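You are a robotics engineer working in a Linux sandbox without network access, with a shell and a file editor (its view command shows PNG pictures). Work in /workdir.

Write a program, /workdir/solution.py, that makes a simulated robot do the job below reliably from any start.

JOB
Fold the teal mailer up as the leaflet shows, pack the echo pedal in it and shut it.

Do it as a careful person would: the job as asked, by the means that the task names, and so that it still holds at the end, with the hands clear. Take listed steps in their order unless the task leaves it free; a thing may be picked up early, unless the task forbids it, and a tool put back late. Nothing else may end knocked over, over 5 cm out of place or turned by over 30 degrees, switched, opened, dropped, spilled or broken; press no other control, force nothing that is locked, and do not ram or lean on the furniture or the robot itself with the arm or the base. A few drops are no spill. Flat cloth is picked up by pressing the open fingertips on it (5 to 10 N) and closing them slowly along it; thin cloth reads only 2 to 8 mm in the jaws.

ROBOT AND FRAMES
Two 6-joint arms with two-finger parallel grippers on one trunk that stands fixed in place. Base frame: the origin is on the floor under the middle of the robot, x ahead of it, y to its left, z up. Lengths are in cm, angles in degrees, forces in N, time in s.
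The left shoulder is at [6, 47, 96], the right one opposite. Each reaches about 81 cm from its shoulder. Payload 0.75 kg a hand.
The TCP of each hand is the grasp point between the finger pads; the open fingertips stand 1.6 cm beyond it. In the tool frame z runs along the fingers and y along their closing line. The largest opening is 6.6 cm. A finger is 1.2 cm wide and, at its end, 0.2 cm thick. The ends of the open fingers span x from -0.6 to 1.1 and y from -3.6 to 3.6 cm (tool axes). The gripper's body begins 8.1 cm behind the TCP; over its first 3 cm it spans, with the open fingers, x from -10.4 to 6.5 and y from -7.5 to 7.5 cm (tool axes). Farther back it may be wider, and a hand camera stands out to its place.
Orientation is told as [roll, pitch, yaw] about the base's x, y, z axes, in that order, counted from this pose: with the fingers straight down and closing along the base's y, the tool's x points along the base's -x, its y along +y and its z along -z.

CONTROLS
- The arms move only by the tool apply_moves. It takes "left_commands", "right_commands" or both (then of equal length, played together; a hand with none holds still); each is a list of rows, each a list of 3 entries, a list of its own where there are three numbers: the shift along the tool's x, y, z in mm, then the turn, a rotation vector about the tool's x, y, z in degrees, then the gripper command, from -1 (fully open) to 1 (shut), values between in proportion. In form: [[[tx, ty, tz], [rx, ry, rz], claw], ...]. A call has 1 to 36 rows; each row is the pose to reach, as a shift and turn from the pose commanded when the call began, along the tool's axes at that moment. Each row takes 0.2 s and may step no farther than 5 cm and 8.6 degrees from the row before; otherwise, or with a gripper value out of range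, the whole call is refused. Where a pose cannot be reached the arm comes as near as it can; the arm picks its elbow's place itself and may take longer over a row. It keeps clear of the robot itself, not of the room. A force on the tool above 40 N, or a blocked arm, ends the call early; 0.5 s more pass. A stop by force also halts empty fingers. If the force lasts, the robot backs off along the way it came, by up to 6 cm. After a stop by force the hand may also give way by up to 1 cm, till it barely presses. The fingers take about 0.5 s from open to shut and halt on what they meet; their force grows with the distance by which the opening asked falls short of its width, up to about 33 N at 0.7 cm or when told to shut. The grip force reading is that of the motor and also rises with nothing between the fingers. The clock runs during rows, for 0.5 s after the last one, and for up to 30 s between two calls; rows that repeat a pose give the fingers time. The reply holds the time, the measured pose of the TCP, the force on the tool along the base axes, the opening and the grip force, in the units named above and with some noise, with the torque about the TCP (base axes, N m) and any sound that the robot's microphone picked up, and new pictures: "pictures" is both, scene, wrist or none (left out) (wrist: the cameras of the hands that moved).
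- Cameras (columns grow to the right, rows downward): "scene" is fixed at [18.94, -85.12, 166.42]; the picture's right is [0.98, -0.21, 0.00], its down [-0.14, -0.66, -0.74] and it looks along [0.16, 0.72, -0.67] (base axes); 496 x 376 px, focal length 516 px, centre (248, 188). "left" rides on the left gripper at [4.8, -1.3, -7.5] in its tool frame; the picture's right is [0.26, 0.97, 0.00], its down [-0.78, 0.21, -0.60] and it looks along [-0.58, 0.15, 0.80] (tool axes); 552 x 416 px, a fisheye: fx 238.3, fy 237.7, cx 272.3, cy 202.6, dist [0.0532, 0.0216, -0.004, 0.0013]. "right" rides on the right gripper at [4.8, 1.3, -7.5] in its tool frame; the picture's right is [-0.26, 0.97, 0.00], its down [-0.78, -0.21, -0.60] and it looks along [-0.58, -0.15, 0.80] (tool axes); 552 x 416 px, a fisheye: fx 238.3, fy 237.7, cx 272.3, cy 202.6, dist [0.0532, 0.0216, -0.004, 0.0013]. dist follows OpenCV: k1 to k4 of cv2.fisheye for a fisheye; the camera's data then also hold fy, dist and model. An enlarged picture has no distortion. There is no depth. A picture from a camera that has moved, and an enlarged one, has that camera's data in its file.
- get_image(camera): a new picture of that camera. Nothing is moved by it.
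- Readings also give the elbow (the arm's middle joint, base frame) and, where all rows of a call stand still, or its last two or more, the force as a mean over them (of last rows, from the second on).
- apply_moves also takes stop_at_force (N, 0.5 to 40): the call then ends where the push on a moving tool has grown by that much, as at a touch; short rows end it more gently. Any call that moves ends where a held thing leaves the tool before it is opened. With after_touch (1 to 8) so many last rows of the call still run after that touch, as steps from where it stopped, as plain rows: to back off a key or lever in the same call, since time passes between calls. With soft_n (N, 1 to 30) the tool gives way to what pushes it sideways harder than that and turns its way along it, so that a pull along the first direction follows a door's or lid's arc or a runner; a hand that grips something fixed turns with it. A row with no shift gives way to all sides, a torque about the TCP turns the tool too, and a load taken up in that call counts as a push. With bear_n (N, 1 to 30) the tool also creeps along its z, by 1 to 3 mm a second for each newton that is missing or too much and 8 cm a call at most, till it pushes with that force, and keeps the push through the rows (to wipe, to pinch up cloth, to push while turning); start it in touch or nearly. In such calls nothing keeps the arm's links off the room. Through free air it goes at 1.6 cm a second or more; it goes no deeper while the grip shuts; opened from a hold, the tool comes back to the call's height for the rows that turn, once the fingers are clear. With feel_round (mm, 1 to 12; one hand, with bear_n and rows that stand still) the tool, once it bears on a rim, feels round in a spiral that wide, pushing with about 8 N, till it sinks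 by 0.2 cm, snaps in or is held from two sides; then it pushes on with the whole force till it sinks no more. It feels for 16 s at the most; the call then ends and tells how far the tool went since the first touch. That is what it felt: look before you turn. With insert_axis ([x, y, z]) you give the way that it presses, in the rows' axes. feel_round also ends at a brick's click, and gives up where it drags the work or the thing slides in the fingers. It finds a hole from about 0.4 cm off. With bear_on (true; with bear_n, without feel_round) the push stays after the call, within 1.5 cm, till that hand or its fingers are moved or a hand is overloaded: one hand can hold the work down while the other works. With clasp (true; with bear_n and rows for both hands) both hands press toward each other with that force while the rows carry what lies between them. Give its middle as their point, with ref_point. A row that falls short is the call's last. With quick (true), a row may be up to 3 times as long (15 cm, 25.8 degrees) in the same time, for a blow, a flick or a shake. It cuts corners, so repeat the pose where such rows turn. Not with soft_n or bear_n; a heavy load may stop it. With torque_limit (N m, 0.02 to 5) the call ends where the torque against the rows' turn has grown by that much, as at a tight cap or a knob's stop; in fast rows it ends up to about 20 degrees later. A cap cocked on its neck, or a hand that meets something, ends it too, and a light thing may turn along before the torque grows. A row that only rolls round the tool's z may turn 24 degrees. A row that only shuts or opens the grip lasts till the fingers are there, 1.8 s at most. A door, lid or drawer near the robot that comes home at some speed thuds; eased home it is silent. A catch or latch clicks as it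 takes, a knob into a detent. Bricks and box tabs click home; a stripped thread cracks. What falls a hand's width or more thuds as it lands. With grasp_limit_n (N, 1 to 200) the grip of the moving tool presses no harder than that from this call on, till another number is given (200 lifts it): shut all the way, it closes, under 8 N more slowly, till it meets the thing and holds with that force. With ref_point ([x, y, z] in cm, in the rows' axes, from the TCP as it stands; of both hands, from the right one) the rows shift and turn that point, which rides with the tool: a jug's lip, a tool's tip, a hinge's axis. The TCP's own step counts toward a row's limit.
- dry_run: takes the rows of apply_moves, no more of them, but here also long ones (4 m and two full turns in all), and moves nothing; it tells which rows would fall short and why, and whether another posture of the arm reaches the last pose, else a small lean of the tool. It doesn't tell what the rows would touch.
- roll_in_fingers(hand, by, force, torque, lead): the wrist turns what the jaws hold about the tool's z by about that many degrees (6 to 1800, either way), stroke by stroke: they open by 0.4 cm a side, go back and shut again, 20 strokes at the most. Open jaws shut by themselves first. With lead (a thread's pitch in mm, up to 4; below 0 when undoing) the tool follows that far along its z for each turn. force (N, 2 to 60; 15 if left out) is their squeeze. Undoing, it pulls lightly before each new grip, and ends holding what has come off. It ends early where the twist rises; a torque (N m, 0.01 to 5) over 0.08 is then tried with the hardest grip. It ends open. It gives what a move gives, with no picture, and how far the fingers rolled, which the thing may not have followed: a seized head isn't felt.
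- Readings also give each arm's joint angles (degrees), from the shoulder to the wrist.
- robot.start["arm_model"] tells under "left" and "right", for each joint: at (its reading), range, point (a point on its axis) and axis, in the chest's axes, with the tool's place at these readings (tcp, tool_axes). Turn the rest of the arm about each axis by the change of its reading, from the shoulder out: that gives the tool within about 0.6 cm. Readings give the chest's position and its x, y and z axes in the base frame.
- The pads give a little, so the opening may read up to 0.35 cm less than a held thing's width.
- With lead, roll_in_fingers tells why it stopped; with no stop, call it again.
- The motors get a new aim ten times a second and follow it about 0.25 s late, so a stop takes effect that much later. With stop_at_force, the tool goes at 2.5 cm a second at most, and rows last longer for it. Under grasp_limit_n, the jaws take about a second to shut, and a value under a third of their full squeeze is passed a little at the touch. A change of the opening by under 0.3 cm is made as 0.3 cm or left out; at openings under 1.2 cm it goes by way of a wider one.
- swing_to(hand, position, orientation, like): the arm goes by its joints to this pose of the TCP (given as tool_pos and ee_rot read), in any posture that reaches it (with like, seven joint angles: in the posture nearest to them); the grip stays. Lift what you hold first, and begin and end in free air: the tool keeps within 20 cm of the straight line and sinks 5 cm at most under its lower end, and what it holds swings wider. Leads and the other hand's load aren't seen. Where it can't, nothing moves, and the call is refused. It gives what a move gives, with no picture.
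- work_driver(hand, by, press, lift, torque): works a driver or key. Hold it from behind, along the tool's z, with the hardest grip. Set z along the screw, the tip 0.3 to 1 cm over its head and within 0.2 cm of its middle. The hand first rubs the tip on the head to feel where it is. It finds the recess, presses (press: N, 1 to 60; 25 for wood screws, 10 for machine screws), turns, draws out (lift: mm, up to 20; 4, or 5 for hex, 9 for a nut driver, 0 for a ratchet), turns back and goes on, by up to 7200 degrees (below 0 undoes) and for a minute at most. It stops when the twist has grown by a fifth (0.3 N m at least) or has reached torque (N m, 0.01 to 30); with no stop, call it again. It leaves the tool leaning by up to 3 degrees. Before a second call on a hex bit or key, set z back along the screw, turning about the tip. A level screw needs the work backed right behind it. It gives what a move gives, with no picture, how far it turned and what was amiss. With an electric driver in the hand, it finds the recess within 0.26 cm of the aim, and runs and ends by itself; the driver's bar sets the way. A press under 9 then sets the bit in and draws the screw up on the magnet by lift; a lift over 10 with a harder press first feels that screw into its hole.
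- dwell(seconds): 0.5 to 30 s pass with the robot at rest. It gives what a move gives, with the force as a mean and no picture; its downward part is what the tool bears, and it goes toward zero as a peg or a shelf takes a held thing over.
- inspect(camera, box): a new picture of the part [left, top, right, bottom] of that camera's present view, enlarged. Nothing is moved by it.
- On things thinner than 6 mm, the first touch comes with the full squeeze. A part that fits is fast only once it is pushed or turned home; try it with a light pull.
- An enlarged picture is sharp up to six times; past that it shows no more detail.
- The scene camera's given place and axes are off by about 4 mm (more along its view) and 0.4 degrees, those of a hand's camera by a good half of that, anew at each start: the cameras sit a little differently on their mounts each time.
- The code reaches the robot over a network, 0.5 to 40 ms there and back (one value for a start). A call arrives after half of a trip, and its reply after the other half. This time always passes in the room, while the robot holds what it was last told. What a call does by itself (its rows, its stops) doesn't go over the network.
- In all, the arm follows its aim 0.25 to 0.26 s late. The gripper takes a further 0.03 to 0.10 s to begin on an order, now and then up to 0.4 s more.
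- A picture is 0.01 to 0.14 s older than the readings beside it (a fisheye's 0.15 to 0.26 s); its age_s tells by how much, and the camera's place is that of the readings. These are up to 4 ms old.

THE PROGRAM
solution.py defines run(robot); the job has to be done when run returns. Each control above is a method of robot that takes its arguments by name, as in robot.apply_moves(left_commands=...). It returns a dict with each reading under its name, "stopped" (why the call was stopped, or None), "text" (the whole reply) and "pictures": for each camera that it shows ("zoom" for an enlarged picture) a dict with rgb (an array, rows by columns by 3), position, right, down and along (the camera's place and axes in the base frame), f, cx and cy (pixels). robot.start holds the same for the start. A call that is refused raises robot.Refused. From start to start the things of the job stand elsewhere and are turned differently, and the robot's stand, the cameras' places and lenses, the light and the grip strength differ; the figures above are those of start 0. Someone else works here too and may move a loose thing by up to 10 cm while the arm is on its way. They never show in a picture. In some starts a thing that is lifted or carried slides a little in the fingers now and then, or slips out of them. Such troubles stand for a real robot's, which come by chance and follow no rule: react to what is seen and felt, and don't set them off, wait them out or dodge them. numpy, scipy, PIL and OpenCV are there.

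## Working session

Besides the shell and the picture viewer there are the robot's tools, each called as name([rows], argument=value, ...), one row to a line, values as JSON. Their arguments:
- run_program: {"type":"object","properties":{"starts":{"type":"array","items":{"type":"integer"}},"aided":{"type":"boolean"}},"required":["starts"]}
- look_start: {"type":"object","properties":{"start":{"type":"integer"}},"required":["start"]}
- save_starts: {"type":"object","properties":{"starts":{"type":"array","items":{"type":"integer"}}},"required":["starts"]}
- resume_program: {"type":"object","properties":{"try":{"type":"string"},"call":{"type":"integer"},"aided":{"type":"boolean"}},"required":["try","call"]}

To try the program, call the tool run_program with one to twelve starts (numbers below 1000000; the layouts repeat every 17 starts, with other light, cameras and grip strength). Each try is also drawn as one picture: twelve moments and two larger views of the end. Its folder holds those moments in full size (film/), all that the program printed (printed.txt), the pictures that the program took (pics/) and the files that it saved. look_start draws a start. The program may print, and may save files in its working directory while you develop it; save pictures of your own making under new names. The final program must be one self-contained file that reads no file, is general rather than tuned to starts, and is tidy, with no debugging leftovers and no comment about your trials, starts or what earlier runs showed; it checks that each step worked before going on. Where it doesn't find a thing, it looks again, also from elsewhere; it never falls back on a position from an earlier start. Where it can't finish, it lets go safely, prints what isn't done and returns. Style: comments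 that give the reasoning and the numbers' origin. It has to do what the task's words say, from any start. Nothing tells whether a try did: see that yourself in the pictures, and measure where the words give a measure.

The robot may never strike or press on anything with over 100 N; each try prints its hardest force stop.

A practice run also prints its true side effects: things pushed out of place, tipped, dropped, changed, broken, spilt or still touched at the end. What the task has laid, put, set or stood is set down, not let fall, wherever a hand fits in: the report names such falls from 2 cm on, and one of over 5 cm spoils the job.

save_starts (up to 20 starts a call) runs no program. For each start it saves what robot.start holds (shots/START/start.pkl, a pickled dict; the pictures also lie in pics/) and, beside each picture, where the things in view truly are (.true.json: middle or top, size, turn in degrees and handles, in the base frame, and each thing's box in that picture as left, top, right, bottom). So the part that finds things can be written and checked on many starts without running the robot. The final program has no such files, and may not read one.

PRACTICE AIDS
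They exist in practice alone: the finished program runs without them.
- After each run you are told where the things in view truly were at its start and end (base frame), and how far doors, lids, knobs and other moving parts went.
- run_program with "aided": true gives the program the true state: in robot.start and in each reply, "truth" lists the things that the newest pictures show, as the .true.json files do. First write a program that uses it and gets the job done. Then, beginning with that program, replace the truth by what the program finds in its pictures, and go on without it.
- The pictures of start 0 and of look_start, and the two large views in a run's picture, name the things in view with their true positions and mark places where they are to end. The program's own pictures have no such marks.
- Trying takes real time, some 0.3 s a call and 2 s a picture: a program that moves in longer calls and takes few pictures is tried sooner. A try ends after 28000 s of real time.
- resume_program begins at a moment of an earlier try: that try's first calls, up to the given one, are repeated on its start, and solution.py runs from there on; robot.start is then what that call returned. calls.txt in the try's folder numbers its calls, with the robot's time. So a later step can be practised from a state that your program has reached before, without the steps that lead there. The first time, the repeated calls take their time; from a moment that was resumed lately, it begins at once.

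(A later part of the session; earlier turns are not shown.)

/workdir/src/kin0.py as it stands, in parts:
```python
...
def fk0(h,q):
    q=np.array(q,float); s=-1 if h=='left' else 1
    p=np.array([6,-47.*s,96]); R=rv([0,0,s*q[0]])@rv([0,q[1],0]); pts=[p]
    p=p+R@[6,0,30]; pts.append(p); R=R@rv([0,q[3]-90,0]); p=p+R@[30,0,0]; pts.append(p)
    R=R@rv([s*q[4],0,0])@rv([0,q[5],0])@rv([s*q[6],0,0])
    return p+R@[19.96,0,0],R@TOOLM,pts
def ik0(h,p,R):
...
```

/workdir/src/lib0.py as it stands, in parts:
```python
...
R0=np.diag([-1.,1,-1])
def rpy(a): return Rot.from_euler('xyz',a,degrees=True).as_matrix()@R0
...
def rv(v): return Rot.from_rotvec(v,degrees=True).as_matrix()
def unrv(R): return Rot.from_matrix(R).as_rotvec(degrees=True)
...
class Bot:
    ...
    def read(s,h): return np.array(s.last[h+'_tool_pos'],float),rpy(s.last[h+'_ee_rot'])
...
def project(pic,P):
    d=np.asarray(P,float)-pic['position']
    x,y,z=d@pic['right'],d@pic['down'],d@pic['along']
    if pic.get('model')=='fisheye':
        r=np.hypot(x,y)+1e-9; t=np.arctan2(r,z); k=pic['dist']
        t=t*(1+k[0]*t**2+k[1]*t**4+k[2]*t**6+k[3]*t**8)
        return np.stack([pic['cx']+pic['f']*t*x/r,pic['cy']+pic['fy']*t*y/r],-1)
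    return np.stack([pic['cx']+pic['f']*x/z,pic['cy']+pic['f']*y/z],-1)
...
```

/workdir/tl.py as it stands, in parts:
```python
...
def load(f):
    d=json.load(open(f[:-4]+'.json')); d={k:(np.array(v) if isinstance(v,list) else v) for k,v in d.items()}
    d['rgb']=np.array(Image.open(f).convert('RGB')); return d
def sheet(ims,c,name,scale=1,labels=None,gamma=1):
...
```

```bash
cd /workdir; cat > src/model0.py <<'E'
TH=0.3
def _mirror(pts,ax):
    a=np.array(pts,float); a[:,ax]*=-1; return a[::-1]
def _sym(half,ax): return np.vstack([half,_mirror(half,ax)])
def build():
    P={}
    def add(n,parent,poly,pt,ax): P[n]=dict(parent=parent,poly=np.array(poly,float),pt=np.array([*pt,TH/2]),ax=np.array([*ax,0.]))
    add('base',None,_sym([(-5.9,9.83),(5.9,9.83)],1),(0,0),(1,0))
    add('F','base',[(-5.9,9.55),(-11.38,9.55),(-11.38,1.0),(-10.7,.7),(-10.4,0),(-10.7,-.7),(-11.38,-1.0),(-11.38,-9.55),(-5.9,-9.55)],(-5.9,0),(0,1))
    add('B','base',_sym([(5.9,9.55),(11.39,9.55)],1),(5.9,0),(0,-1))
    add('L','B',_sym([(11.39,8.75),(22.9,8.75)],1),(11.39,0),(0,-1))
    add('T','L',_sym([(22.88,8.27),(25.6,8.27),(26.44,8.1),(27.15,7.62),(27.63,6.9),(27.8,6.07)],1),(22.88,0),(0,-1))
    ear=np.array([(6.2,9.49),(6.2,14.6),(6.6,15.0),(9.6,15.0),(10.98,12.5),(11.2,9.49)])
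    for s,k in ((1,'l'),(-1,'r')):
        m=lambda p:np.array(p,float)*[1,s]
        add(k+'O','base',m(_sym([(6.05,9.83),(6.05,15.34)],0)),(0,9.83*s),(s,0))
        add(k+'W',k+'O',m(_sym([(5.65,15.34),(5.62,16.02)],0)),(0,15.34*s),(s,0))
        add(k+'I',k+'W',m(_sym([(5.62,16.02),(5.35,21.33),(4.2,21.33),(4.05,21.6),(2.15,21.6),(2.0,21.33)],0)),(0,16.02*s),(s,0))
        add(k+'fe','F',m(ear*[-1,1]),(0,9.49*s),(s,0))
        add(k+'be','B',m(ear),(0,9.49*s),(s,0))
        add(k+'wg','L',m([(11.7,8.7),(11.8,9.45),(12.25,10.25),(12.95,11.0),(13.8,11.66),(15.05,12.52),(16.45,13.33),(20.6,13.33),(22.2,8.7)]),(0,8.7*s),(s,0))
    return P
PAN=build()
def inpoly(poly,q):
    a=poly; b=np.roll(poly,-1,0); x=q[:,:1]; y=q[:,1:2]
    c=((a[:,1]>y)!=(b[:,1]>y))&(x<(b[:,0]-a[:,0])*(y-a[:,1])/(b[:,1]-a[:,1]+1e-12)+a[:,0])
    return c.sum(1)%2==1
def outline(step=.5):
    rows=[]
    for i,(n,p) in enumerate(PAN.items()):
        poly=p['poly']
        for j,(a,b) in enumerate(zip(poly,np.roll(poly,-1,0))):
            L=np.linalg.norm(b-a); t=(b-a)/L; nn=np.array([t[1],-t[0]])
            if inpoly(poly,((a+b)/2+.02*nn)[None])[0]: nn=-nn
            k=max(1,int(round(L/step)))
            for f in (np.arange(k)+.5)/k: rows.append([i,*(a+f*(b-a)),*t,*nn,j])
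    return np.array(rows)
def teal(rgb):
    a=rgb.astype(np.float32); return a[...,1]-a[...,0], a.sum(-1)/3
def sample(img,uv): return cv2.remap(img,uv[...,0].astype(np.float32),uv[...,1].astype(np.float32),cv2.INTER_LINEAR,borderMode=cv2.BORDER_CONSTANT,borderValue=float('nan'))
def shifted(pic,x):
    R=rv(x[3:6]); q=dict(pic); q['position']=pic['position']+x[:3]
    for k in ('right','down','along'): q[k]=R@pic[k]
    return q
E
cat > cal1.py <<'E'
from tl import *
import os
exec(open('src/kin0.py').read()); exec(open('src/model0.py').read())
from scipy.optimize import least_squares
O=outline()
free=np.ones(len(O),bool)
for p in PAN.values():
    for d in (.1,.5,.9): free&=~inpoly(p['poly'],O[:,1:3]+d*O[:,5:7])
O=O[free]
def trueframe(truth):
    T={}
    for t in truth: T[t['name']]=t
    A=[];B=[]
    ref={'back wall':(5.9,0),'front wall':(-5.9,0),'lid':(11.39,0),'tuck flap':(22.88,0)}
    for s,k in((1,'left'),(-1,'right')):
        ref.update({k+' outer wall':(0,9.83*s),k+' wall top':(0,15.34*s),k+' inner wall':(0,16.02*s),k+' back ear':(8.73,9.49*s),k+' front ear':(-8.73,9.49*s),k+' lid wing':(16.99,8.7*s)})
    for n,r in ref.items():
        if 'teal mailer '+n in T: A.append(r);B.append(T['teal mailer '+n]['pivot'][:2])
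    A=np.array(A)@[1,1j];B=np.array(B)@[1,1j]; z=((B-B.mean())*np.conj(A-A.mean())).sum(); z/=abs(z); c=B.mean()-z*A.mean()
    return np.array([c.real,c.imag,74]),rv([0,0,np.degrees(np.angle(z))])
def fit(pic,c,M,x0=np.zeros(6),ranges=(45,30,18,10,6,4,4)):
    G,V=teal(pic['rgb']); G=cv2.GaussianBlur(G,(0,0),.8); V=cv2.GaussianBlur(V,(0,0),.8)
    P=c+np.c_[O[:,1:3],np.full(len(O),TH)]@M.T; Tn=np.c_[O[:,3:5],0*O[:,0]]@M.T; N=np.c_[O[:,5:7],0*O[:,0]]@M.T
    x=x0.copy()
    for rg in ranges:
        q=shifted(pic,x); uv=project(q,P); t=project(q,P+.05*Tn)-uv; t/=np.linalg.norm(t,axis=1)[:,None]
        n=t[:,::-1]*[1,-1]; n*=np.sign(((project(q,P+.05*N)-uv)*n).sum(1))[:,None]
        s=np.arange(-rg-4,rg+4.1,.5); pts=uv[:,None]+s[None,:,None]*n[:,None]
        g=sample(G,pts); v=sample(V,pts); ng=g/(v+15)
        gi,go=g[:,:-16],g[:,16:]
        ok=(ng[:,:-16]>.15)&(ng[:,16:]<-.03)&(v[:,16:]>45)
        sc=np.where(ok,g[:,6:-10]-g[:,10:-6],0)*np.exp(-.5*(s[8:-8]/rg)**2); sc=np.nan_to_num(sc)
        k=sc.argmax(1); good=sc.max(1)>5; I=np.arange(len(k))
        d=np.nan_to_num(g[:,6:-10]-g[:,10:-6]); w=np.stack([np.clip(d[I,np.clip(k+j,0,d.shape[1]-1)]-.5*d[I,k],0,None) for j in range(-4,5)],1)
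        off=s[8:-8][k]+.5*(w*np.arange(-4,5)).sum(1)/(w.sum(1)+1e-9)
        m=uv+off[:,None]*n
        if good.sum()<20: return x,None
        f=lambda x:np.r_[((project(shifted(pic,x),P[good])-m[good])*n[good]).sum(1),x[:3]/1.5*max(1,rg/4),x[3:]/4*max(1,rg/4)]
        r=least_squares(f,x,loss='cauchy',f_scale=max(.7,rg/5)); x=r.x
    res=f(x)[:-6]; J=r.jac
    return x,dict(good=good,res=res,m=m,n=n,P=P,cov=np.linalg.inv(J.T@J),J=J)
if __name__=='__main__':
  out={}
  for run in sys.argv[1:]:
    log=pickle.load(open(run+'/log.pkl','rb'))
    c,M=trueframe(sum([l[2].get('truth',[]) for l in log],[])); D=[]; ims=[]; xp={h:np.zeros(6) for h in H}
    for i,(n,a,rep) in enumerate(log):
        for h in H:
            f=f'{run}/pics/{i:03d}_{h}.png'
            if not os.path.exists(f): continue
            pic=load(f); best=None
            for x0 in (np.zeros(6),xp[h]):
                x,I=fit(pic,c,M,x0)
                if I is not None:
                    sc=(np.abs(I['res'])<1).sum()
                    if best is None or sc>best[0]: best=(sc,x,I)
            if best is None: continue
            sc,x,I=best; xp[h]=x
            D.append(dict(i=i,h=h,x=x,I=I,rep=rep,pic={k:v for k,v in pic.items() if k!='rgb'},args=a,sc=sc))
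            im=pic['rgb'].copy()
            for p in project(shifted(pic,x),I['P']): cv2.circle(im,(int(round(p[0])),int(round(p[1]))),1,(255,0,0),-1)
            ims.append(im)
            if run==sys.argv[1] and i%2: print(i,h[0],x,sc,len(I['res']),np.round(np.median(np.abs(I['res'])),2),np.sqrt(np.diag(I['cov'])))
    out[run]=(c,M,D)
    if run==sys.argv[1]: sheet(ims[2::9],3,'m1.png',scale=.8)
  pickle.dump(out,open('cal.pkl','wb'))
E
time python3 cal1.py runs/009_start{7,10,12}
```

```text
3 l [ 0.54 -0.04  0.04  1.06 -0.77  0.01] 98 98 0.19 [0.09 0.2  0.17 0.55 0.34 0.22]
5 l [ 0.03 -0.21 -0.1   0.45  0.01 -1.33] 147 147 0.15 [0.06 0.09 0.05 0.14 0.11 0.12]
9 l [ 0.58  0.02  0.02  0.55 -1.1   0.09] 195 197 0.15 [0.07 0.1  0.08 0.15 0.16 0.09]
13 l [-0.06  0.06 -0.32  0.26  0.01 -1.44] 258 268 0.13 [0.05 0.08 0.03 0.12 0.1  0.06]
15 l [-0.08 -0.21 -0.05  0.53  0.27 -1.3 ] 253 261 0.14 [0.05 0.03 0.04 0.08 0.09 0.05]
19 l [ 0.16  0.29 -0.25  1.06 -0.3  -0.15] 190 191 0.12 [0.05 0.11 0.04 0.19 0.09 0.06]
21 l [-0.03 -0.46 -0.05 -0.13  0.55 -1.47] 205 213 0.14 [0.04 0.05 0.04 0.07 0.1  0.08]
25 l [ 0.11 -0.35 -0.03 -0.7   0.24 -1.64] 254 265 0.12 [0.03 0.02 0.04 0.06 0.07 0.04]
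27 l [ 0.41 -0.19  0.1   1.01 -0.26 -0.01] 112 112 0.12 [0.06 0.16 0.19 0.23 0.33 0.25]
29 l [ 0.14 -0.08 -0.13  1.06  0.11 -0.47] 145 148 0.09 [0.08 0.05 0.07 0.13 0.19 0.07]
31 l [ 0.1   0.04 -0.11  0.94 -0.01 -0.65] 233 236 0.15 [0.07 0.1  0.04 0.16 0.12 0.06]
33 l [ 0.28  0.28 -0.14  0.94 -0.66 -0.18] 184 192 0.17 [0.08 0.12 0.04 0.19 0.13 0.1 ]
35 l [ 0.66 -0.22 -0.01  0.41 -1.21 -0.24] 164 167 0.13 [0.05 0.08 0.08 0.13 0.1  0.14]
41 r [ 0.45  0.18  0.23  1.73  1.06 -1.07] 250 255 0.13 [0.03 0.03 0.04 0.07 0.08 0.05]
45 r [ 0.56 -0.14  0.25  1.46  1.29 -0.38] 264 273 0.15 [0.05 0.07 0.03 0.11 0.09 0.05]
49 r [ 0.44 -0.11  0.15  0.54  1.63 -0.8 ] 117 120 0.13 [0.15 0.27 0.13 0.74 0.42 0.1 ]
51 r [ 0.51 -0.21 -0.03  0.45  1.39 -0.97] 199 209 0.14 [0.04 0.05 0.04 0.08 0.08 0.09]
55 r [ 0.17 -0.14  0.21  0.78  1.07 -0.59] 74 74 0.13 [0.2  0.17 0.07 0.49 0.48 0.27]
real	0m21.547s
user	0m21.233s
sys	0m0.276s
```

View /workdir/m1.png

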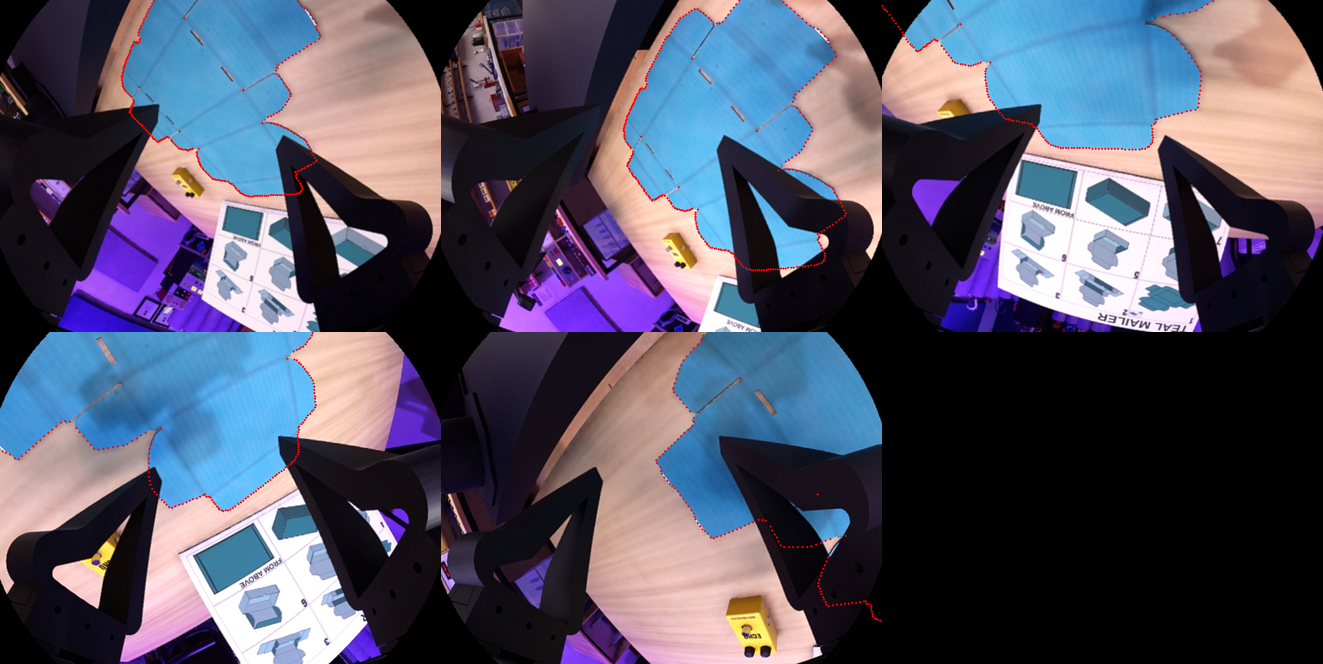

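```bash
cd /workdir; cat > cal2.py <<'E'
from tl import *
exec(open('src/kin0.py').read()); exec(open('src/model0.py').read())
from scipy.optimize import least_squares
out=pickle.load(open('cal.pkl','rb'))
IDX=[0,1,3,4,5,6]
def jac(h,q):
    p,R,_=fk0(h,q); J=[]
    for j in IDX:
        e=np.zeros(7); e[j]=.01; p2,R2,_=fk0(h,q+e); J.append(np.r_[(p2-p)/.01,unrv(R2@R.T)/.01])
    return np.array(J).T
def grav(h,q):
    def U(q):
        p,R,(S,E,W)=fk0(h,q)
        return .8*(S+.7*(E-S))[2]+.75*(E+.5*(W-E))[2]+.9*(W+R@[-.5,0,9])[2]
    g=[]
    for j in IDX:
        e=np.zeros(7); e[j]=.01; g.append((U(q+e)-U(q))/.01*57.3*.0981)
    return np.array(g)   # holding torque Nm
if __name__=='__main__':
 for run,(c,M,D) in out.items():
  for h in H:
    d=[e for e in D if e['h']==h and e['sc']>80 and e['sc']>.85*len(e['I']['res'])]
    rows=[]
    for e in d:
        q=np.array(e['rep'][h+'_joint angles']); p=np.array(e['rep'][h+'_tool_pos']); R=rpy(e['rep'][h+'_ee_rot'])
        J=jac(h,q); r=e['pic']['position']-p; g=grav(h,q)
        Jc=J.copy(); Jc[:3]+=np.cross(np.radians(J[3:].T),r).T
        Mt=np.zeros((6,6)); Mt[:3,:3]=R; Mt[3:,3:]=R
        W=np.linalg.cholesky(np.linalg.inv(e['I']['cov']*.5+np.diag([.02]*3+[.04]*3)**2)).T
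        rows.append((W,Jc,Mt,g,e['x'],q,J,r))
    for name,feat in [('mount',lambda Jc,Mt,g,q:Mt),('offs',lambda Jc,Mt,g,q:np.c_[Jc,Mt]),('flex',lambda Jc,Mt,g,q:np.c_[Jc,Mt,(Jc*g)[:,1:5]]),('flex+bl',lambda Jc,Mt,g,q:np.c_[Jc,Mt,(Jc*g)[:,1:5],(Jc*np.tanh(g/.05))[:,3:]])]:
        A=np.vstack([W@feat(Jc,Mt,g,q) for W,Jc,Mt,g,x,q,_,_ in rows]); y=np.concatenate([r[0]@r[4] for r in rows])
        n=A.shape[1]; pr=np.r_[[3]*6,[.15]*3,[.2]*3,[3]*20][:n] if n>6 else np.ones(6)*3
        th=np.linalg.lstsq(np.vstack([A,np.diag(1/pr)]),np.r_[y,np.zeros(n)],rcond=None)[0]
        E=np.array([x-feat(Jc,Mt,g,q)@th for W,Jc,Mt,g,x,q,_,_ in rows])
        print(run[-7:],h[0],name,len(rows),'chi',np.round(np.sqrt(np.mean((A@th-y)**2)),2),E.std(0), th if name[:4]=='flex' else '')
E
python3 cal2.py
```

```text
_start7 l mount 27 chi 10.24 [0.2  0.22 0.13 0.5  0.62 0.66] 
_start7 l offs 27 chi 9.49 [0.22 0.26 0.13 0.47 0.55 0.6 ] 
_start7 l flex 27 chi 9.34 [0.21 0.25 0.15 0.44 0.53 0.6 ] [ 0.05 -0.2  -0.58 -0.46  0.01  0.47 -0.13 -0.13 -0.21 -0.14 -0.15  1.04 -0.06 -0.21  0.25 -0.39]
_start7 l flex+bl 27 chi 9.09 [0.21 0.25 0.16 0.39 0.54 0.59] [-0.   -0.35 -0.16 -0.47  0.05  0.49 -0.15 -0.16 -0.15 -0.16 -0.17  1.17 -0.07 -0.09 -0.57  1.12  0.17 -0.43 -0.77]
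_start7 r mount 11 chi 10.23 [0.12 0.27 0.1  0.56 0.66 0.58] 
_start7 r offs 11 chi 8.15 [0.22 0.21 0.16 0.54 0.49 0.53] 
_start7 r flex 11 chi 7.76 [0.21 0.2  0.2  0.56 0.5  0.41] [-0.15 -0.75 -2.44  0.87  0.32 -0.75 -0.06 -0.3  -0.38 -0.34  0.36  1.14 -0.19 -0.43  0.98  0.27]
_start7 r flex+bl 11 chi 6.7 [0.21 0.2  0.11 0.48 0.45 0.43] [-0.35 -1.2  -4.14  0.76  0.85 -0.67  0.01 -0.28 -0.16 -0.42  0.37  0.71 -0.24 -0.86  2.13 -4.15 -0.65  0.85 -2.15]
start10 l mount 27 chi 21.81 [0.28 0.23 0.22 1.91 1.78 0.99] 
start10 l offs 27 chi 16.99 [0.4  0.47 0.35 1.73 1.51 0.67] 
start10 l flex 27 chi 15.33 [0.39 0.42 0.43 1.56 1.31 0.58] [ 1.31 -2.2   2.06 -1.53  0.61  0.52 -0.2   0.03 -0.2  -0.36 -1.36  4.24 -0.35  0.73 -1.12 -0.7 ]
start10 l flex+bl 27 chi 15.2 [0.4  0.41 0.44 1.54 1.3  0.6 ] [ 1.32 -2.22  2.18 -1.54  0.53  0.65 -0.2   0.04 -0.22 -0.4  -1.33  4.31 -0.35  0.74 -2.84  0.31  0.64 -0.25  0.59]
start10 r mount 13 chi 14.08 [0.18 0.23 0.22 1.23 0.66 1.  ] 
start10 r offs 13 chi 11.7 [0.27 0.27 0.23 1.01 0.65 0.84] 
start10 r flex 13 chi 11.27 [0.25 0.28 0.25 1.   0.6  0.87] [ 0.58 -0.46 -4.53 -0.87  0.19  1.31  0.34 -0.05  0.52  0.99 -1.4  -0.98 -0.06 -1.23 -0.71  0.65]
start10 r flex+bl 13 chi 10.8 [0.26 0.3  0.26 1.06 0.49 0.9 ] [ 0.53 -0.78 -4.95 -0.89  0.44  1.41  0.38 -0.04  0.65  0.97 -1.44 -1.25 -0.09 -1.3  -3.4   1.46  0.73 -0.25 -1.46]
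start12 l mount 27 chi 21.73 [0.35 0.21 0.32 1.29 1.86 0.97] 
start12 l offs 27 chi 15.96 [0.35 0.35 0.56 1.17 1.43 0.52] 
start12 l flex 27 chi 13.93 [0.42 0.27 0.56 1.07 1.35 0.45] [ 0.75 -3.22  3.09 -1.64  0.36  0.57 -0.35  0.1  -0.32 -0.02 -0.6   4.01 -0.36  0.68 -0.81 -1.61]
start12 l flex+bl 27 chi 13.39 [0.43 0.26 0.58 1.08 1.3  0.49] [ 0.71 -2.67  2.41 -1.51  0.36  0.24 -0.28  0.15 -0.32 -0.14 -0.62  3.85 -0.3   0.51 -3.45 -3.99  0.81  0.87 -0.07]
start12 r mount 13 chi 14.78 [0.24 0.22 0.15 0.67 1.23 0.91] 
start12 r offs 13 chi 13.08 [0.26 0.31 0.17 0.81 1.01 0.87] 
start12 r flex 13 chi 12.74 [0.26 0.27 0.2  0.78 1.   0.86] [-0.52 -0.93 -0.6  -0.53  1.23  0.72  0.29  0.2  -0.07  0.59 -0.68 -1.9  -0.16 -0.11  0.49  0.18]
start12 r flex+bl 13 chi 12.2 [0.26 0.31 0.21 0.79 1.01 0.84] [-0.38 -0.64 -1.19 -0.44  1.05  0.95  0.25  0.04 -0.33  0.51 -0.97 -2.06 -0.17 -0.27 -0.15  3.99  0.36 -0.82  2.  ]
```

```bash
cd /workdir; cat > cal3.py <<'E'
from cal2 import *
c,M,D=out['runs/009_start10']
print([(e['h'][0],e['i'],int(e['sc'])) for e in D])
prev={}
for h in H:
  d=[e for e in D if e['h']==h and e['sc']>80 and e['sc']>.85*len(e['I']['res'])]
  for e in d:
    q=np.array(e['rep'][h+'_joint angles']); p=np.array(e['rep'][h+'_tool_pos']); R=rpy(e['rep'][h+'_ee_rot'])
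    x=e['x']; r=p-e['pic']['position']; dp=x[:3]+rv(x[3:])@r-r
    J=jac(h,q)
    print(h[0],e['i'],q[IDX].round(),'dp',dp,'dw',x[3:].round(1),'tool',(R.T@x[3:]).round(1),'dq',np.linalg.solve(J,np.r_[dp,x[3:]]).round(1))
E
python3 cal3.py
```

```text
[('l', 0, 208), ('r', 0, 143), ('l', 2, 108), ('l', 3, 183), ('l', 5, 219), ('l', 6, 235), ('l', 8, 160), ('l', 9, 87), ('l', 10, 212), ('l', 12, 158), ('l', 13, 141), ('l', 14, 196), ('l', 16, 218), ('l', 17, 138), ('l', 18, 148), ('l', 20, 178), ('l', 21, 139), ('l', 23, 110), ('l', 24, 112), ('l', 25, 232), ('l', 27, 253), ('l', 28, 178), ('l', 29, 219), ('l', 31, 94), ('l', 32, 190), ('l', 34, 169), ('l', 35, 234), ('l', 37, 238), ('r', 40, 145), ('r', 41, 120), ('r', 43, 122), ('r', 44, 177), ('r', 45, 207), ('r', 47, 185), ('r', 48, 146), ('r', 49, 118), ('r', 51, 104), ('r', 52, 142), ('r', 53, 190), ('r', 55, 118)]
l 0 [54. 25. 71.  0. 85. 53.] dp [-0.12 -0.16  0.2 ] dw [ 1.3 -2.4 -5.1] tool [-1.3 -2.5  5.1] dq [ 1.4 -0.2 -0.  -2.8 -0.1 -3.4]
l 2 [ 59.  41.  56. -31.  65.  84.] dp [-0.44 -0.92  0.51] dw [ 3.8 -2.7 -4.5] tool [ 0.2 -2.6  6. ] dq [ 1.7  0.9 -1.7 -3.1  1.1 -3.6]
l 3 [ 44.  14. 130.  82.  26.  12.] dp [-0.71 -0.25  0.03] dw [ 1.7 -3.8 -5.8] tool [-1.6 -0.3  7. ] dq [ 1.4 -0.4 -0.4 -4.6 -0.6 -1.4]
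l 5 [ 54.  13. 109.  25.  24.  69.] dp [-1.18 -0.09  0.08] dw [-0.3 -3.3 -5. ] tool [1.2 1.1 5.8] dq [ 1.  -1.3  2.5  3.5 -2.2 -8.4]
l 6 [ 46.  13. 110.  32.  19.  36.] dp [-0.3  -1.09  0.76] dw [ 2.2 -4.2 -5.2] tool [ 0.1 -0.1  7. ] dq [ 1.5  0.1 -1.8 -4.7  0.6 -1.1]
l 8 [ 67.  17. 103. -25.  31.  66.] dp [-1.09  0.38 -0.98] dw [ 2.9 -4.3 -5. ] tool [-0.9 -1.6  7. ] dq [ 2.1 -0.3  3.1 -7.1 -1.6  1.4]
l 9 [ 78.  19. 102. -34.  67.  74.] dp [-0.43  0.21 -0.04] dw [ 0.3 -1.3 -5.9] tool [ 1.6 -3.1  4.9] dq [ 1.3 -1.9  3.6 -2.9 -3.3 -1.8]
l 10 [ 39.  35.  88.  65.  40. -50.] dp [-0.47 -1.66  1.14] dw [ 2.4 -3.8 -5.5] tool [-0.5  2.8  6.5] dq [ 2.   0.5 -4.9 -8.5  1.8  3.9]
l 12 [ 37.  13. 129.  85.  35. -78.] dp [ 0.08 -1.33  0.81] dw [ 2.5 -1.6 -5.5] tool [0.3 3.8 5. ] dq [  1.5   0.2  -4.8 -12.    0.6   8.5]
l 13 [ 47.  13. 108.  -2.  49.  64.] dp [ 0.25  0.53 -0.6 ] dw [ 2.1 -4.7 -4.5] tool [-0.2 -4.4  5.3] dq [ 1.3 -0.6  2.6 -5.7 -3.7 -0.2]
l 14 [43. 42. 73. 30. 91. -8.] dp [-0.45 -0.26  0.17] dw [ 2.1 -2.7 -6. ] tool [-5.4  2.4  3.7] dq [ 2.4  0.7 -3.1 -4.6  2.5 -0.6]
l 16 [ 66.  37.  63. -28.  86.  56.] dp [-2.32 -0.55 -0.4 ] dw [ 1.9 -4.1 -5.2] tool [-1.1 -5.3  4.3] dq [ 4.2 -2.6  6.7 -4.7 -3.7  1.8]
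l 17 [63. 31. 98. -9. 65. 82.] dp [-0.13  0.76 -0.08] dw [ 2.  -2.4 -6.1] tool [-0.8 -4.2  5.3] dq [ 1.6 -0.8  2.3 -4.4 -0.9 -1.6]
l 18 [ 68.  31.  95. -44.  50.  75.] dp [-0.41 -0.11  0.04] dw [-0.5 -2.5 -4.9] tool [ 2.1 -3.5  3.6] dq [ 0.8 -1.6  4.  -5.  -4.2  1.6]
l 20 [61. 51. 56. 15. 76. 71.] dp [-1.87 -0.71 -0.55] dw [ 3.3 -1.8 -5.8] tool [-4.2 -2.3  5. ] dq [ 3.2  2.6 -4.5 -3.7  4.2 -0.5]
l 21 [51. 26. 98. 57. 30.  6.] dp [-0.52 -0.35  0.23] dw [ 2.9 -1.6 -4.7] tool [-2.7  2.3  4.5] dq [ 0.6  0.5 -3.  -8.6  3.5  4.4]
l 23 [ 50.  33.  87. -13.  60.  84.] dp [-0.12 -2.06  0.45] dw [ 1.1 -0.9 -6. ] tool [ 0.6 -1.4  6. ] dq [ 2.2  1.7 -3.9 -1.3  1.8 -3.6]
l 24 [ 35.  17. 111.  37.  44.  23.] dp [ 0.36 -1.23  1.07] dw [ 3.3 -1.9 -5.4] tool [-3.7 -0.1  5.4] dq [ 2.3  0.9 -5.4 -7.8  4.   4.1]
l 25 [ 60.  31.  98. -13.  32.   9.] dp [-0.12 -0.72  0.47] dw [ 1.1 -3.6 -5.6] tool [-1.5 -1.6  6.4] dq [ 1.3 -0.2 -0.1 -4.  -0.8 -1.9]
l 27 [ 36.  24. 112.  53.  51.   3.] dp [ 1.37 -0.75  0.3 ] dw [ 0.3 -2.7 -5.4] tool [-2.1  0.6  5.6] dq [ 0.2  2.  -5.4 -4.7  2.6 -0.4]
l 28 [  4. -11. 106.   1.  87.   4.] dp [ 1.67 -0.93  1.44] dw [ 1.9 -4.8 -4.9] tool [-2.  -4.7  4.9] dq [ 3.1  0.  -2.9 -2.3 -1.7 -1.7]
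l 29 [  4. -11. 106.   1.  87.   4.] dp [ 1.84 -0.42 -0.36] dw [-0.8 -3.8 -3.8] tool [ 0.7 -3.8  3.9] dq [ 0.3  1.  -0.4  0.5 -4.5 -3.6]
l 31 [  4. -12. 106.   1.  87.   4.] dp [ 2.71 -1.12  1.4 ] dw [ 2.1 -1.5 -6. ] tool [-2.3 -1.4  6. ] dq [ 3.4  4.2 -6.9 -2.3  1.4 -2.4]
l 32 [  4. -12. 106.   1.  87.   4.] dp [ 1.45 -0.66  0.84] dw [ 1.6 -3.2 -5.8] tool [-1.8 -3.2  5.8] dq [ 2.4  0.7 -2.4 -1.9 -1.4 -3.3]
l 34 [  4. -12. 106.   0.  87.   4.] dp [ 2.47 -1.52  1.79] dw [ 2.1 -3.1 -6. ] tool [-2.2 -3.   5.9] dq [ 4.2  2.7 -6.2 -2.3  0.6 -1.6]
l 35 [  4. -12. 106.   0.  87.   4.] dp [ 2.56 -1.39  1.64] dw [ 1.3 -3.5 -5.6] tool [-1.4 -3.5  5.6] dq [ 3.5  2.6 -5.7 -1.6 -0.2 -2. ]
l 37 [  4. -12. 106.   0.  87.   4.] dp [ 1.12 -0.6   0.56] dw [ 0.6 -3.7 -5.5] tool [-0.7 -3.7  5.5] dq [ 1.7 -0.3 -0.9 -0.9 -2.5 -3.8]
r 0 [25.  2. 98.  0. 81. 25.] dp [-0.07 -0.28 -0.05] dw [-2.5 -2.4 -0.5] tool [ 2.5 -2.4  0.5] dq [ 1.4 -1.   1.4 -3.3 -1.4  2.5]
r 40 [44. 52. 65. 38. 91. -6.] dp [-0.03 -0.06 -0.78] dw [-1.4 -2.4 -0.2] tool [ 2.4 -1.2  0.7] dq [ 0.6 -0.5  1.2 -2.  -2.4  0.7]
r 41 [ 46.  50.  48.   6. 100.   6.] dp [-0.48  0.44 -0.21] dw [ 0.1 -2.1  1. ] tool [ 1.6 -1.6 -0.6] dq [ 1.3 -1.5  2.8 -1.4 -2.9  0.2]
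r 43 [ 51.  30.  85.   1.  40. -17.] dp [-0.88  0.45 -0.14] dw [-0.3 -2.1  1.4] tool [ 1.3 -0.7 -2.1] dq [ 1.6 -0.7  1.8 -2.7 -2.2  1.5]
r 44 [ 62.  25.  88. -14.  65.  76.] dp [-0.17  0.04 -0.67] dw [-2.1 -3.2 -0.7] tool [ 1.7 -3.5  0.4] dq [ 1.9  0.9  0.4 -4.4 -0.1  4.4]
r 45 [35. 39. 78. 47. 58. 10.] dp [-0.36  0.49  0.37] dw [ 0. -2.  1.] tool [ 0.3 -0.9 -2.1] dq [ 0.9 -0.9  0.6 -0.6 -1.3 -0.9]
r 47 [ 29.  35.  75.  29.  94. -30.] dp [-0.56 -0.08  0.15] dw [-1.7 -2.8 -0.2] tool [ 3.3 -0.4  0.4] dq [ 1.1 -2.6  2.9 -2.2 -2.8  1. ]
r 48 [ 48.  39.  56.   9. 100.  31.] dp [-0.9  0.2 -0.7] dw [-2.4 -1.2  0.2] tool [ 2.6 -0.4  0.6] dq [ 1.8 -0.1  1.5 -2.1 -0.7  1.7]
r 49 [52. 30. 96. -4. 38. 89.] dp [-0.49  0.71  0.17] dw [ 0.1 -2.4  1.9] tool [-1.6 -1.3 -2.3] dq [ 1.6 -0.5  0.9 -2.8 -2.   1.5]
r 51 [ 69.  21. 104. -38.  46.  88.] dp [-0.47  0.12 -0.44] dw [-0.3 -2.3  1.1] tool [-0.1 -2.3 -1.2] dq [ 1.5  0.3  1.5 -4.3 -0.8  3.8]
r 52 [ 30.  25.  98.  36.  57. -38.] dp [-0.36  0.26 -0.02] dw [-0.8 -2.6  0.7] tool [ 2.2 -0.6 -1.7] dq [ 1.3 -1.2  1.5 -1.4 -2.6  0. ]
r 53 [50. 23. 92.  8. 63. 62.] dp [-0.42 -0.19 -0.83] dw [-2.4 -1.7 -0.4] tool [ 1.8 -2.4  0.3] dq [ 1.5  0.2  1.1 -3.2 -1.1  3.2]
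r 55 [  4. -12. 107.   0.  86.   4.] dp [-1.35  0.84  1.21] dw [-3.  -2.3  0.2] tool [ 3.  -2.3 -0.1] dq [ 4.  -4.   1.5 -3.1  0.3  4. ]
```

```bash
cd /workdir; cat >> tl.py <<'E'
def loadlog(run):
    """log entries with rgb attached (pictures matched in order per camera)"""
    log=pickle.load(open(run+'/log.pkl','rb')); files={}
    for f in sorted(glob.glob(run+'/pics/*.png'),key=lambda s:int(s.split('/')[-1].split('_')[0])): files.setdefault(f.split('_')[-1][:-4],[]).append(f)
    for n,a,rep in log:
        for c,p in (rep.get('pictures') or {}).items():
            fs=files.get(c,[])
            while fs:
                f=fs.pop(0); j=json.load(open(f[:-4]+'.json'))
                if np.allclose(j['position'],p['position'],atol=.011) and abs(j['cx']-p['cx'])<.2 and abs(j.get('age_s',0)-p.get('age_s',0))<1e-3: p['file']=f; break
    return log
def rgbof(p): return dict(p,rgb=np.array(Image.open(p['file']).convert('RGB')))
E
python3 - <<'E'
s=open('cal1.py').read()
s=s.replace("log=pickle.load(open(run+'/log.pkl','rb'))","log=loadlog(run)").replace("""            f=f'{run}/pics/{i:03d}_{h}.png'
            if not os.path.exists(f): continue
            pic=load(f); best=None""","""            if h not in (rep.get('pictures') or {}): continue
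            pic=rgbof(rep['pictures'][h]); best=None""").replace("if run==sys.argv[1] and i%2:","if 0:")
open('cal1.py','w').write(s)
E
python3 cal1.py runs/009_start{7,10,12}; python3 cal2.py
```

```text
_start7 l mount 27 chi 9.92 [0.16 0.12 0.08 0.48 0.71 0.54] 
_start7 l offs 27 chi 1.26 [0.04 0.06 0.04 0.11 0.1  0.08] 
_start7 l flex 27 chi 1.23 [0.04 0.06 0.04 0.11 0.1  0.08] [ 0.2   0.18 -0.49 -0.92  1.24  0.1  -0.28  0.02  0.26  0.15 -0.04  0.03  0.    0.02 -0.12  0.03]
_start7 l flex+bl 27 chi 1.22 [0.04 0.06 0.04 0.12 0.1  0.08] [ 0.2   0.18 -0.48 -0.92  1.24  0.1  -0.28  0.02  0.26  0.14 -0.03  0.03  0.    0.02 -0.15  0.16  0.02 -0.03  0.03]
_start7 r mount 24 chi 12.13 [0.15 0.12 0.19 0.76 0.71 0.49] 
_start7 r offs 24 chi 1.71 [0.06 0.08 0.08 0.17 0.1  0.13] 
_start7 r flex 24 chi 1.53 [0.06 0.07 0.07 0.17 0.11 0.1 ] [-0.8   0.07  0.23  1.76  0.51 -0.9  -0.24 -0.05  0.06 -0.2   0.04 -0.    0.    0.13  0.39  0.26]
_start7 r flex+bl 24 chi 1.46 [0.06 0.07 0.07 0.17 0.11 0.07] [-0.8   0.04  0.16  1.76  0.54 -0.95 -0.24 -0.06  0.08 -0.21  0.04 -0.01  0.    0.11  0.35  0.21 -0.02 -0.   -0.28]
start10 l mount 27 chi 16.01 [0.21 0.17 0.22 1.05 0.82 0.69] 
start10 l offs 27 chi 1.68 [0.05 0.08 0.07 0.13 0.12 0.12] 
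start10 l flex 27 chi 1.6 [0.05 0.08 0.07 0.12 0.12 0.12] [ 0.96  0.36 -0.39 -2.58 -0.4  -3.8   0.26 -0.14 -0.26 -0.34 -0.02  0.06  0.01 -0.02  0.28  0.06]
start10 l flex+bl 27 chi 1.59 [0.05 0.08 0.07 0.12 0.12 0.12] [ 0.96  0.37 -0.39 -2.57 -0.39 -3.78  0.26 -0.14 -0.27 -0.35 -0.02  0.06  0.01 -0.02  0.4   0.23 -0.03 -0.04  0.07]
start10 r mount 27 chi 17.52 [0.2  0.14 0.24 1.24 0.78 0.99] 
start10 r offs 27 chi 1.71 [0.05 0.06 0.08 0.13 0.14 0.07] 
start10 r flex 27 chi 1.58 [0.06 0.07 0.06 0.13 0.15 0.07] [ 0.96 -0.64  0.97 -2.76 -1.15  1.65  0.27 -0.04  0.23  0.22 -0.44  0.07 -0.05  0.09 -0.09 -0.09]
start10 r flex+bl 27 chi 1.54 [0.06 0.07 0.06 0.13 0.14 0.07] [ 0.96 -0.62  0.96 -2.77 -1.15  1.68  0.27 -0.04  0.22  0.21 -0.45  0.06 -0.05  0.09 -0.31  0.11  0.08 -0.05  0.08]
start12 l mount 27 chi 14.24 [0.11 0.12 0.09 0.47 1.11 0.76] 
start12 l offs 27 chi 1.56 [0.04 0.06 0.07 0.09 0.12 0.08] 
start12 l flex 27 chi 1.36 [0.04 0.06 0.07 0.09 0.09 0.06] [ 0.53  0.66 -0.77 -2.04  0.6  -3.77  0.2   0.11 -0.46 -0.06 -0.03  0.01  0.03 -0.06  0.37  0.05]
start12 l flex+bl 27 chi 1.32 [0.04 0.06 0.07 0.09 0.09 0.06] [ 0.53  0.62 -0.72 -2.05  0.62 -3.79  0.2   0.11 -0.45 -0.05 -0.03  0.01  0.03 -0.04  0.27  0.15  0.02 -0.05 -0.17]
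start12 r mount 25 chi 16.61 [0.2  0.24 0.14 0.84 1.45 0.83] 
start12 r offs 25 chi 2.04 [0.06 0.13 0.07 0.17 0.14 0.13] 
start12 r flex 25 chi 1.69 [0.06 0.12 0.05 0.19 0.15 0.11] [ 0.24  1.36 -0.99 -2.21  2.07  0.75  0.2   0.2  -0.22 -0.16  0.01 -0.05  0.04  0.1   0.6   0.11]
start12 r flex+bl 25 chi 1.68 [0.06 0.12 0.05 0.19 0.15 0.11] [ 0.24  1.34 -0.99 -2.21  2.07  0.74  0.2   0.2  -0.21 -0.16  0.02 -0.05  0.04  0.1   0.67  0.03 -0.03  0.02 -0.09]
```

```bash
cd /workdir; cat > cal4.py <<'E'
from cal2 import *
for run in out:
  log=pickle.load(open(run+'/log.pkl','rb'))
  for h in H:
    s=log[0][2]; p,R=np.array(s[h+'_tool_pos'])+[0,0,.4],R0.copy(); X=[]
    for n,a,rep in log[1:]:
        if h+'_commands' not in a: continue
        rows=[(p+R@np.array(r[0])/10,R@rv(r[1])) for r in a[h+'_commands']]
        Q=np.array([ik0(h,*r) for r in [(p,R)]+rows]); p,R=rows[-1]
        q=np.array(rep[h+'_joint angles']); v=np.diff(Q,axis=0); v=v[np.abs(v).sum(1)>1e-6]
        X.append((q-Q[-1],v[-1],grav(h,q),v[-3:].sum(0),Q[-1]))
    dq=np.array([x[0] for x in X])[:,IDX]; v=np.array([x[3] for x in X])[:,IDX]; g=np.array([x[2] for x in X])
    print(run[-7:],h,'raw',dq.mean(0),dq.std(0))
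    for j in range(6):
        ok=np.abs(v[:,j])>1
        A=np.c_[np.ones(len(dq)),np.sign(v[:,j]),g[:,j]][ok]; th=np.linalg.lstsq(A,dq[ok,j],rcond=None)[0]
        print('    j',j,th,'res',np.round((A@th-dq[ok,j]).std(),2),end='')
    print()
    if run[-2:]=='10' and h=='left':
        for x in X[:16]: print(x[0][IDX],x[1][IDX].round(1),x[2].round(1))
E
python3 cal4.py
```

```text
_start7 left raw [-0.05  0.48  0.18 -0.08  0.15 -0.04] [0.15 0.85 0.47 0.46 0.3  0.43]
    j 0 [-7.73e-02 -1.04e-01  7.05e+08] res 0.12    j 1 [-0.59 -0.96 -0.16] res 0.2    j 2 [ 0.42 -0.44  0.1 ] res 0.21    j 3 [-0.06 -0.29 -0.26] res 0.32    j 4 [ 0.2  -0.17 -0.49] res 0.2    j 5 [-0.1  -0.16 -7.17] res 0.38
_start7 right raw [-0.02  0.81  0.12 -0.26 -0.01 -0.01] [0.16 0.96 0.36 0.3  0.26 0.27]
    j 0 [-3.52e-03 -1.31e-01 -2.11e+09] res 0.1    j 1 [ 0.12 -1.05 -0.13] res 0.24    j 2 [ 0.62 -0.31  0.17] res 0.21    j 3 [-0.19 -0.04 -0.5 ] res 0.26    j 4 [ 0.05 -0.17 -0.04] res 0.19    j 5 [-0.02 -0.13 -0.94] res 0.24
start10 left raw [-0.03  0.55 -0.01 -0.09  0.17 -0.05] [0.19 0.94 0.37 0.51 0.31 0.52]
    j 0 [-4.99e-02 -1.61e-01 -9.23e+08] res 0.1    j 1 [-0.11 -1.05 -0.11] res 0.17    j 2 [ 0.45 -0.3   0.16] res 0.23    j 3 [-0.08 -0.34 -0.56] res 0.3    j 4 [ 0.22 -0.14 -0.54] res 0.22    j 5 [ -0.2   -0.31 -10.93] res 0.36
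[ 0.15  1.27  0.13  0.4  -0.3  -0.15] [-5.4 -0.6 -0.5  0.   1.  -5.4] [ 0.  -3.7 -3.8  0.  -0.  -0. ]
[-0.25 -0.06  0.23  0.67 -0.14 -0.71] [  2.2   8.3 -11.9  -2.8   3.3   2.9] [ 0.  -9.2 -4.  -0.4 -0.2 -0. ]
[-0.15  1.18 -0.23 -0.94  0.19  0.52] [ -2.6  -0.2   7.2  25.5   3.6 -23.6] [ 0.  -5.4 -2.6  0.2  0.2 -0. ]
[-0.06 -0.33  0.08 -0.33  0.1   0.61] [ 0.9  0.6 -2.5 -3.   2.8 -4.2] [ 0.  -6.5 -3.   0.4  0.3 -0. ]
[-0.33  1.07 -0.04  0.26  0.95 -0.63] [  2.1   0.5  -1.9 -13.   -1.6  20. ] [ 0.  -6.4 -3.7  0.1 -0.4 -0. ]
[ 0.07  1.97 -0.8  -0.97  0.82  0.89] [ -3.   -0.2   0.6   4.9  -1.5 -13.3] [ 0.  -6.4 -3.7  0.1 -0.4 -0. ]
[-0.21 -0.38  0.24 -0.28  0.3  -0.34] [ 0.4  4.2 -2.7  0.4  5.8  1.6] [ 0.  -7.5 -2.9  0.1  0.2  0. ]
[-0.16  1.72 -0.3   0.15  0.57 -0.47] [ 1.1 -1.   1.2 -6.1 -5.2  1.1] [ 0.  -6.8 -3.7 -0.2 -0.3 -0. ]
[-0.03 -0.31  0.44 -0.01  0.21 -0.23] [ 2.   1.7 -0.3 -0.6  6.6  0.7] [ 0.  -6.5 -3.2 -0.4  0.2  0. ]
[ 0.14 -0.07  0.26 -0.22 -0.07  0.36] [-3.4  5.4 -6.3  8.5  7.3 -9.6] [-0.  -8.4 -3.6  0.4  0.  -0. ]
[-0.4   1.54 -0.39  0.38  0.01 -0.74] [ 3.5 -2.2  1.2 -7.6  7.2 11.5] [ 0.  -6.  -3.4 -0.1 -0.2 -0. ]
[ 0.19 -0.74 -0.43 -1.09 -0.26  1.32] [ -3.6   3.4   1.1  12.4   7.2 -18.2] [ 0.  -5.5 -2.7  0.3  0.3 -0. ]
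[-0.25 -0.51  0.65  0.2  -0.14 -0.59] [ 0.3  1.8 -4.  -2.9  6.6  8. ] [ 0.  -6.1 -3.4 -0.1 -0.2 -0. ]
[-0.11 -0.11  0.18 -0.41  0.04  0.25] [ 0.5  4.1 -5.5  1.   5.7 -4.3] [ 0.  -8.4 -3.1  0.4  0.3 -0. ]
[-0.25 -0.36  0.33  0.52 -0.04 -0.76] [ 3.1  3.1 -1.6 -5.7  7.5 11.5] [ 0.  -6.8 -2.7 -0.3  0.3 -0. ]
[ 0.24 -0.18  0.38  0.   -0.02 -0.14] [ -0.7   4.5 -11.7   1.6  10.5 -10.2] [ 0.  -8.6 -3.7 -0.4  0.1  0. ]
start10 right raw [ 0.03  0.93  0.17 -0.24 -0.02  0.03] [0.17 1.01 0.46 0.31 0.28 0.38]
    j 0 [       0.03       -0.14 -6618000.97] res 0.09    j 1 [-0.35 -1.11 -0.2 ] res 0.2    j 2 [-0.86 -0.32 -0.27] res 0.32    j 3 [-0.22 -0.02 -0.84] res 0.24    j 4 [ 0.04 -0.15 -0.24] res 0.23    j 5 [ -0.05  -0.13 -10.41] res 0.31
start12 left raw [-0.03  0.61  0.15 -0.1   0.2  -0.03] [0.16 0.86 0.61 0.45 0.34 0.5 ]
    j 0 [-2.75e-02 -1.38e-01  2.72e+09] res 0.1    j 1 [-1.25 -1.08 -0.28] res 0.26    j 2 [-0.03 -0.41 -0.02] res 0.48    j 3 [-0.05 -0.24 -0.4 ] res 0.35    j 4 [ 0.26 -0.19 -0.01] res 0.3    j 5 [-0.14 -0.31 -7.72] res 0.34
start12 right raw [-0.    0.79  0.15 -0.17  0.07  0.  ] [0.21 0.89 0.42 0.35 0.28 0.34]
    j 0 [ 1.03e-02 -1.91e-01  4.59e+09] res 0.1    j 1 [-0.3  -1.01 -0.16] res 0.16    j 2 [-1.19 -0.36 -0.36] res 0.25    j 3 [-0.08 -0.26 -0.29] res 0.23    j 4 [ 0.13 -0.26  0.25] res 0.17    j 5 [-0.06 -0.23 -2.44] res 0.26
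```

```bash
cd /workdir; cat > cal5.py <<'E'
from cal2 import *
for run in list(out):
  log=pickle.load(open(run+'/log.pkl','rb'))
  for h in H:
    s=log[0][2]; p,R=np.array(s[h+'_tool_pos'])+[0,0,.4],R0.copy(); X=[]
    for n,a,rep in log[1:]:
        if h+'_commands' not in a: continue
        r=a[h+'_commands'][-1]; p,R=(p+R@np.array(r[0])/10,R@rv(r[1]))
        q=np.array(rep[h+'_joint angles']); J=jac(h,q)
        F=np.array(rep.get(h+'_mean force',rep[h+'_wrist_force'])); T=np.array(rep[h+'_torque'])
        X.append(((q-ik0(h,p,R))[IDX],(J[:3].T@F)*.573+J[3:].T@T,grav(h,q)))
    dq,t,g=[np.array([x[k] for x in X]) for k in range(3)]
    print(run[-7:],h,end=' ')
    for j in range(6):
        A=np.c_[np.ones(len(dq)),dq[:,j]]; th=np.linalg.lstsq(A,t[:,j],rcond=None)[0]
        print('| j',j,th,np.round((A@th-t[:,j]).std(),2),np.round(t[:,j].std(),2),end='')
    print()
print(log[5][2]['text'])
E
python3 cal5.py
```

```text
_start7 left | j 0 [0.03 0.35] 0.65 0.65| j 1 [0.49 0.21] 0.58 0.61| j 2 [-0.07  3.82] 1.1 2.09| j 3 [-0.01 -0.02] 0.25 0.25| j 4 [ 0.56 -1.3 ] 1.3 1.36| j 5 [ 0.   -0.03] 0.04 0.04
_start7 right | j 0 [0.3  0.51] 0.55 0.56| j 1 [0.23 0.24] 0.51 0.56| j 2 [0.02 4.46] 1.34 2.09| j 3 [-0.1   0.19] 0.23 0.24| j 4 [ 0.29 -0.23] 1.45 1.46| j 5 [0.01 0.08] 0.03 0.04
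start10 left | j 0 [-0.07  0.56] 0.6 0.61| j 1 [0.18 0.29] 0.59 0.65| j 2 [0.4  4.25] 1.4 2.1| j 3 [0.01 0.03] 0.27 0.27| j 4 [ 0.3  -0.44] 1.35 1.36| j 5 [ 0.   -0.03] 0.04 0.04
start10 right | j 0 [0.1 0.8] 0.59 0.6| j 1 [0.32 0.41] 0.76 0.87| j 2 [0.45 3.55] 1.49 2.2| j 3 [-0.04  0.11] 0.28 0.28| j 4 [ 0.48 -1.78] 1.29 1.39| j 5 [-0.01 -0.03] 0.03 0.03
start12 left | j 0 [0.21 0.13] 0.66 0.66| j 1 [0.33 0.22] 0.69 0.71| j 2 [0.38 2.03] 1.6 2.03| j 3 [-0.08 -0.03] 0.29 0.29| j 4 [ 0.68 -1.54] 1.19 1.3| j 5 [ 0. -0.] 0.03 0.03
start12 right | j 0 [0.12 0.78] 0.57 0.59| j 1 [0.43 0.08] 0.62 0.63| j 2 [0.05 4.4 ] 1.31 2.26| j 3 [-0.03  0.15] 0.19 0.2| j 4 [ 0.63 -2.32] 1.35 1.5| j 5 [-0.   -0.02] 0.03 0.03
t: 14.7
left_tool_pos: [26.6, 13.66, 85.67]
left_ee_rot: [-5.4, 28.8, 5.9]
left_wrist_force: [7.0, -6.5, -3.1]
left_mean force: [5.76, -6.05, -2.38]
left_torque: [0.15, 0.12, -0.15]
left_gripper_width: 6.59
left_gripper_force: 0.1
left_joint angles: [45.5, 25.5, 0.0, 100.0, 27.3, 71.2, 40.0]
left_elbow: [18.81, 33.91, 120.49]
right_tool_pos: [35.02, -45.0, 104.51]
right_ee_rot: [0.0, 1.3, 0.0]
right_wrist_force: [4.6, 0.7, 0.4]
right_mean force: [4.57, 0.5, 0.61]
right_torque: [-0.02, 0.06, 0.0]
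right_gripper_width: 6.59
right_gripper_force: 0.1
right_joint angles: [3.8, -11.9, 0.0, 106.0, 0.1, 87.3, 3.8]
right_elbow: [5.61, -47.0, 126.58]
left joints allow a turn about the tool's z of: [210.0, -130.0]
chest position: [-0.01, 0.0, 96.0]
chest axes: [[1.0, 0.0, 0.0], [0.0, 1.0, 0.0], [0.0, 0.0, 1.0]]
```

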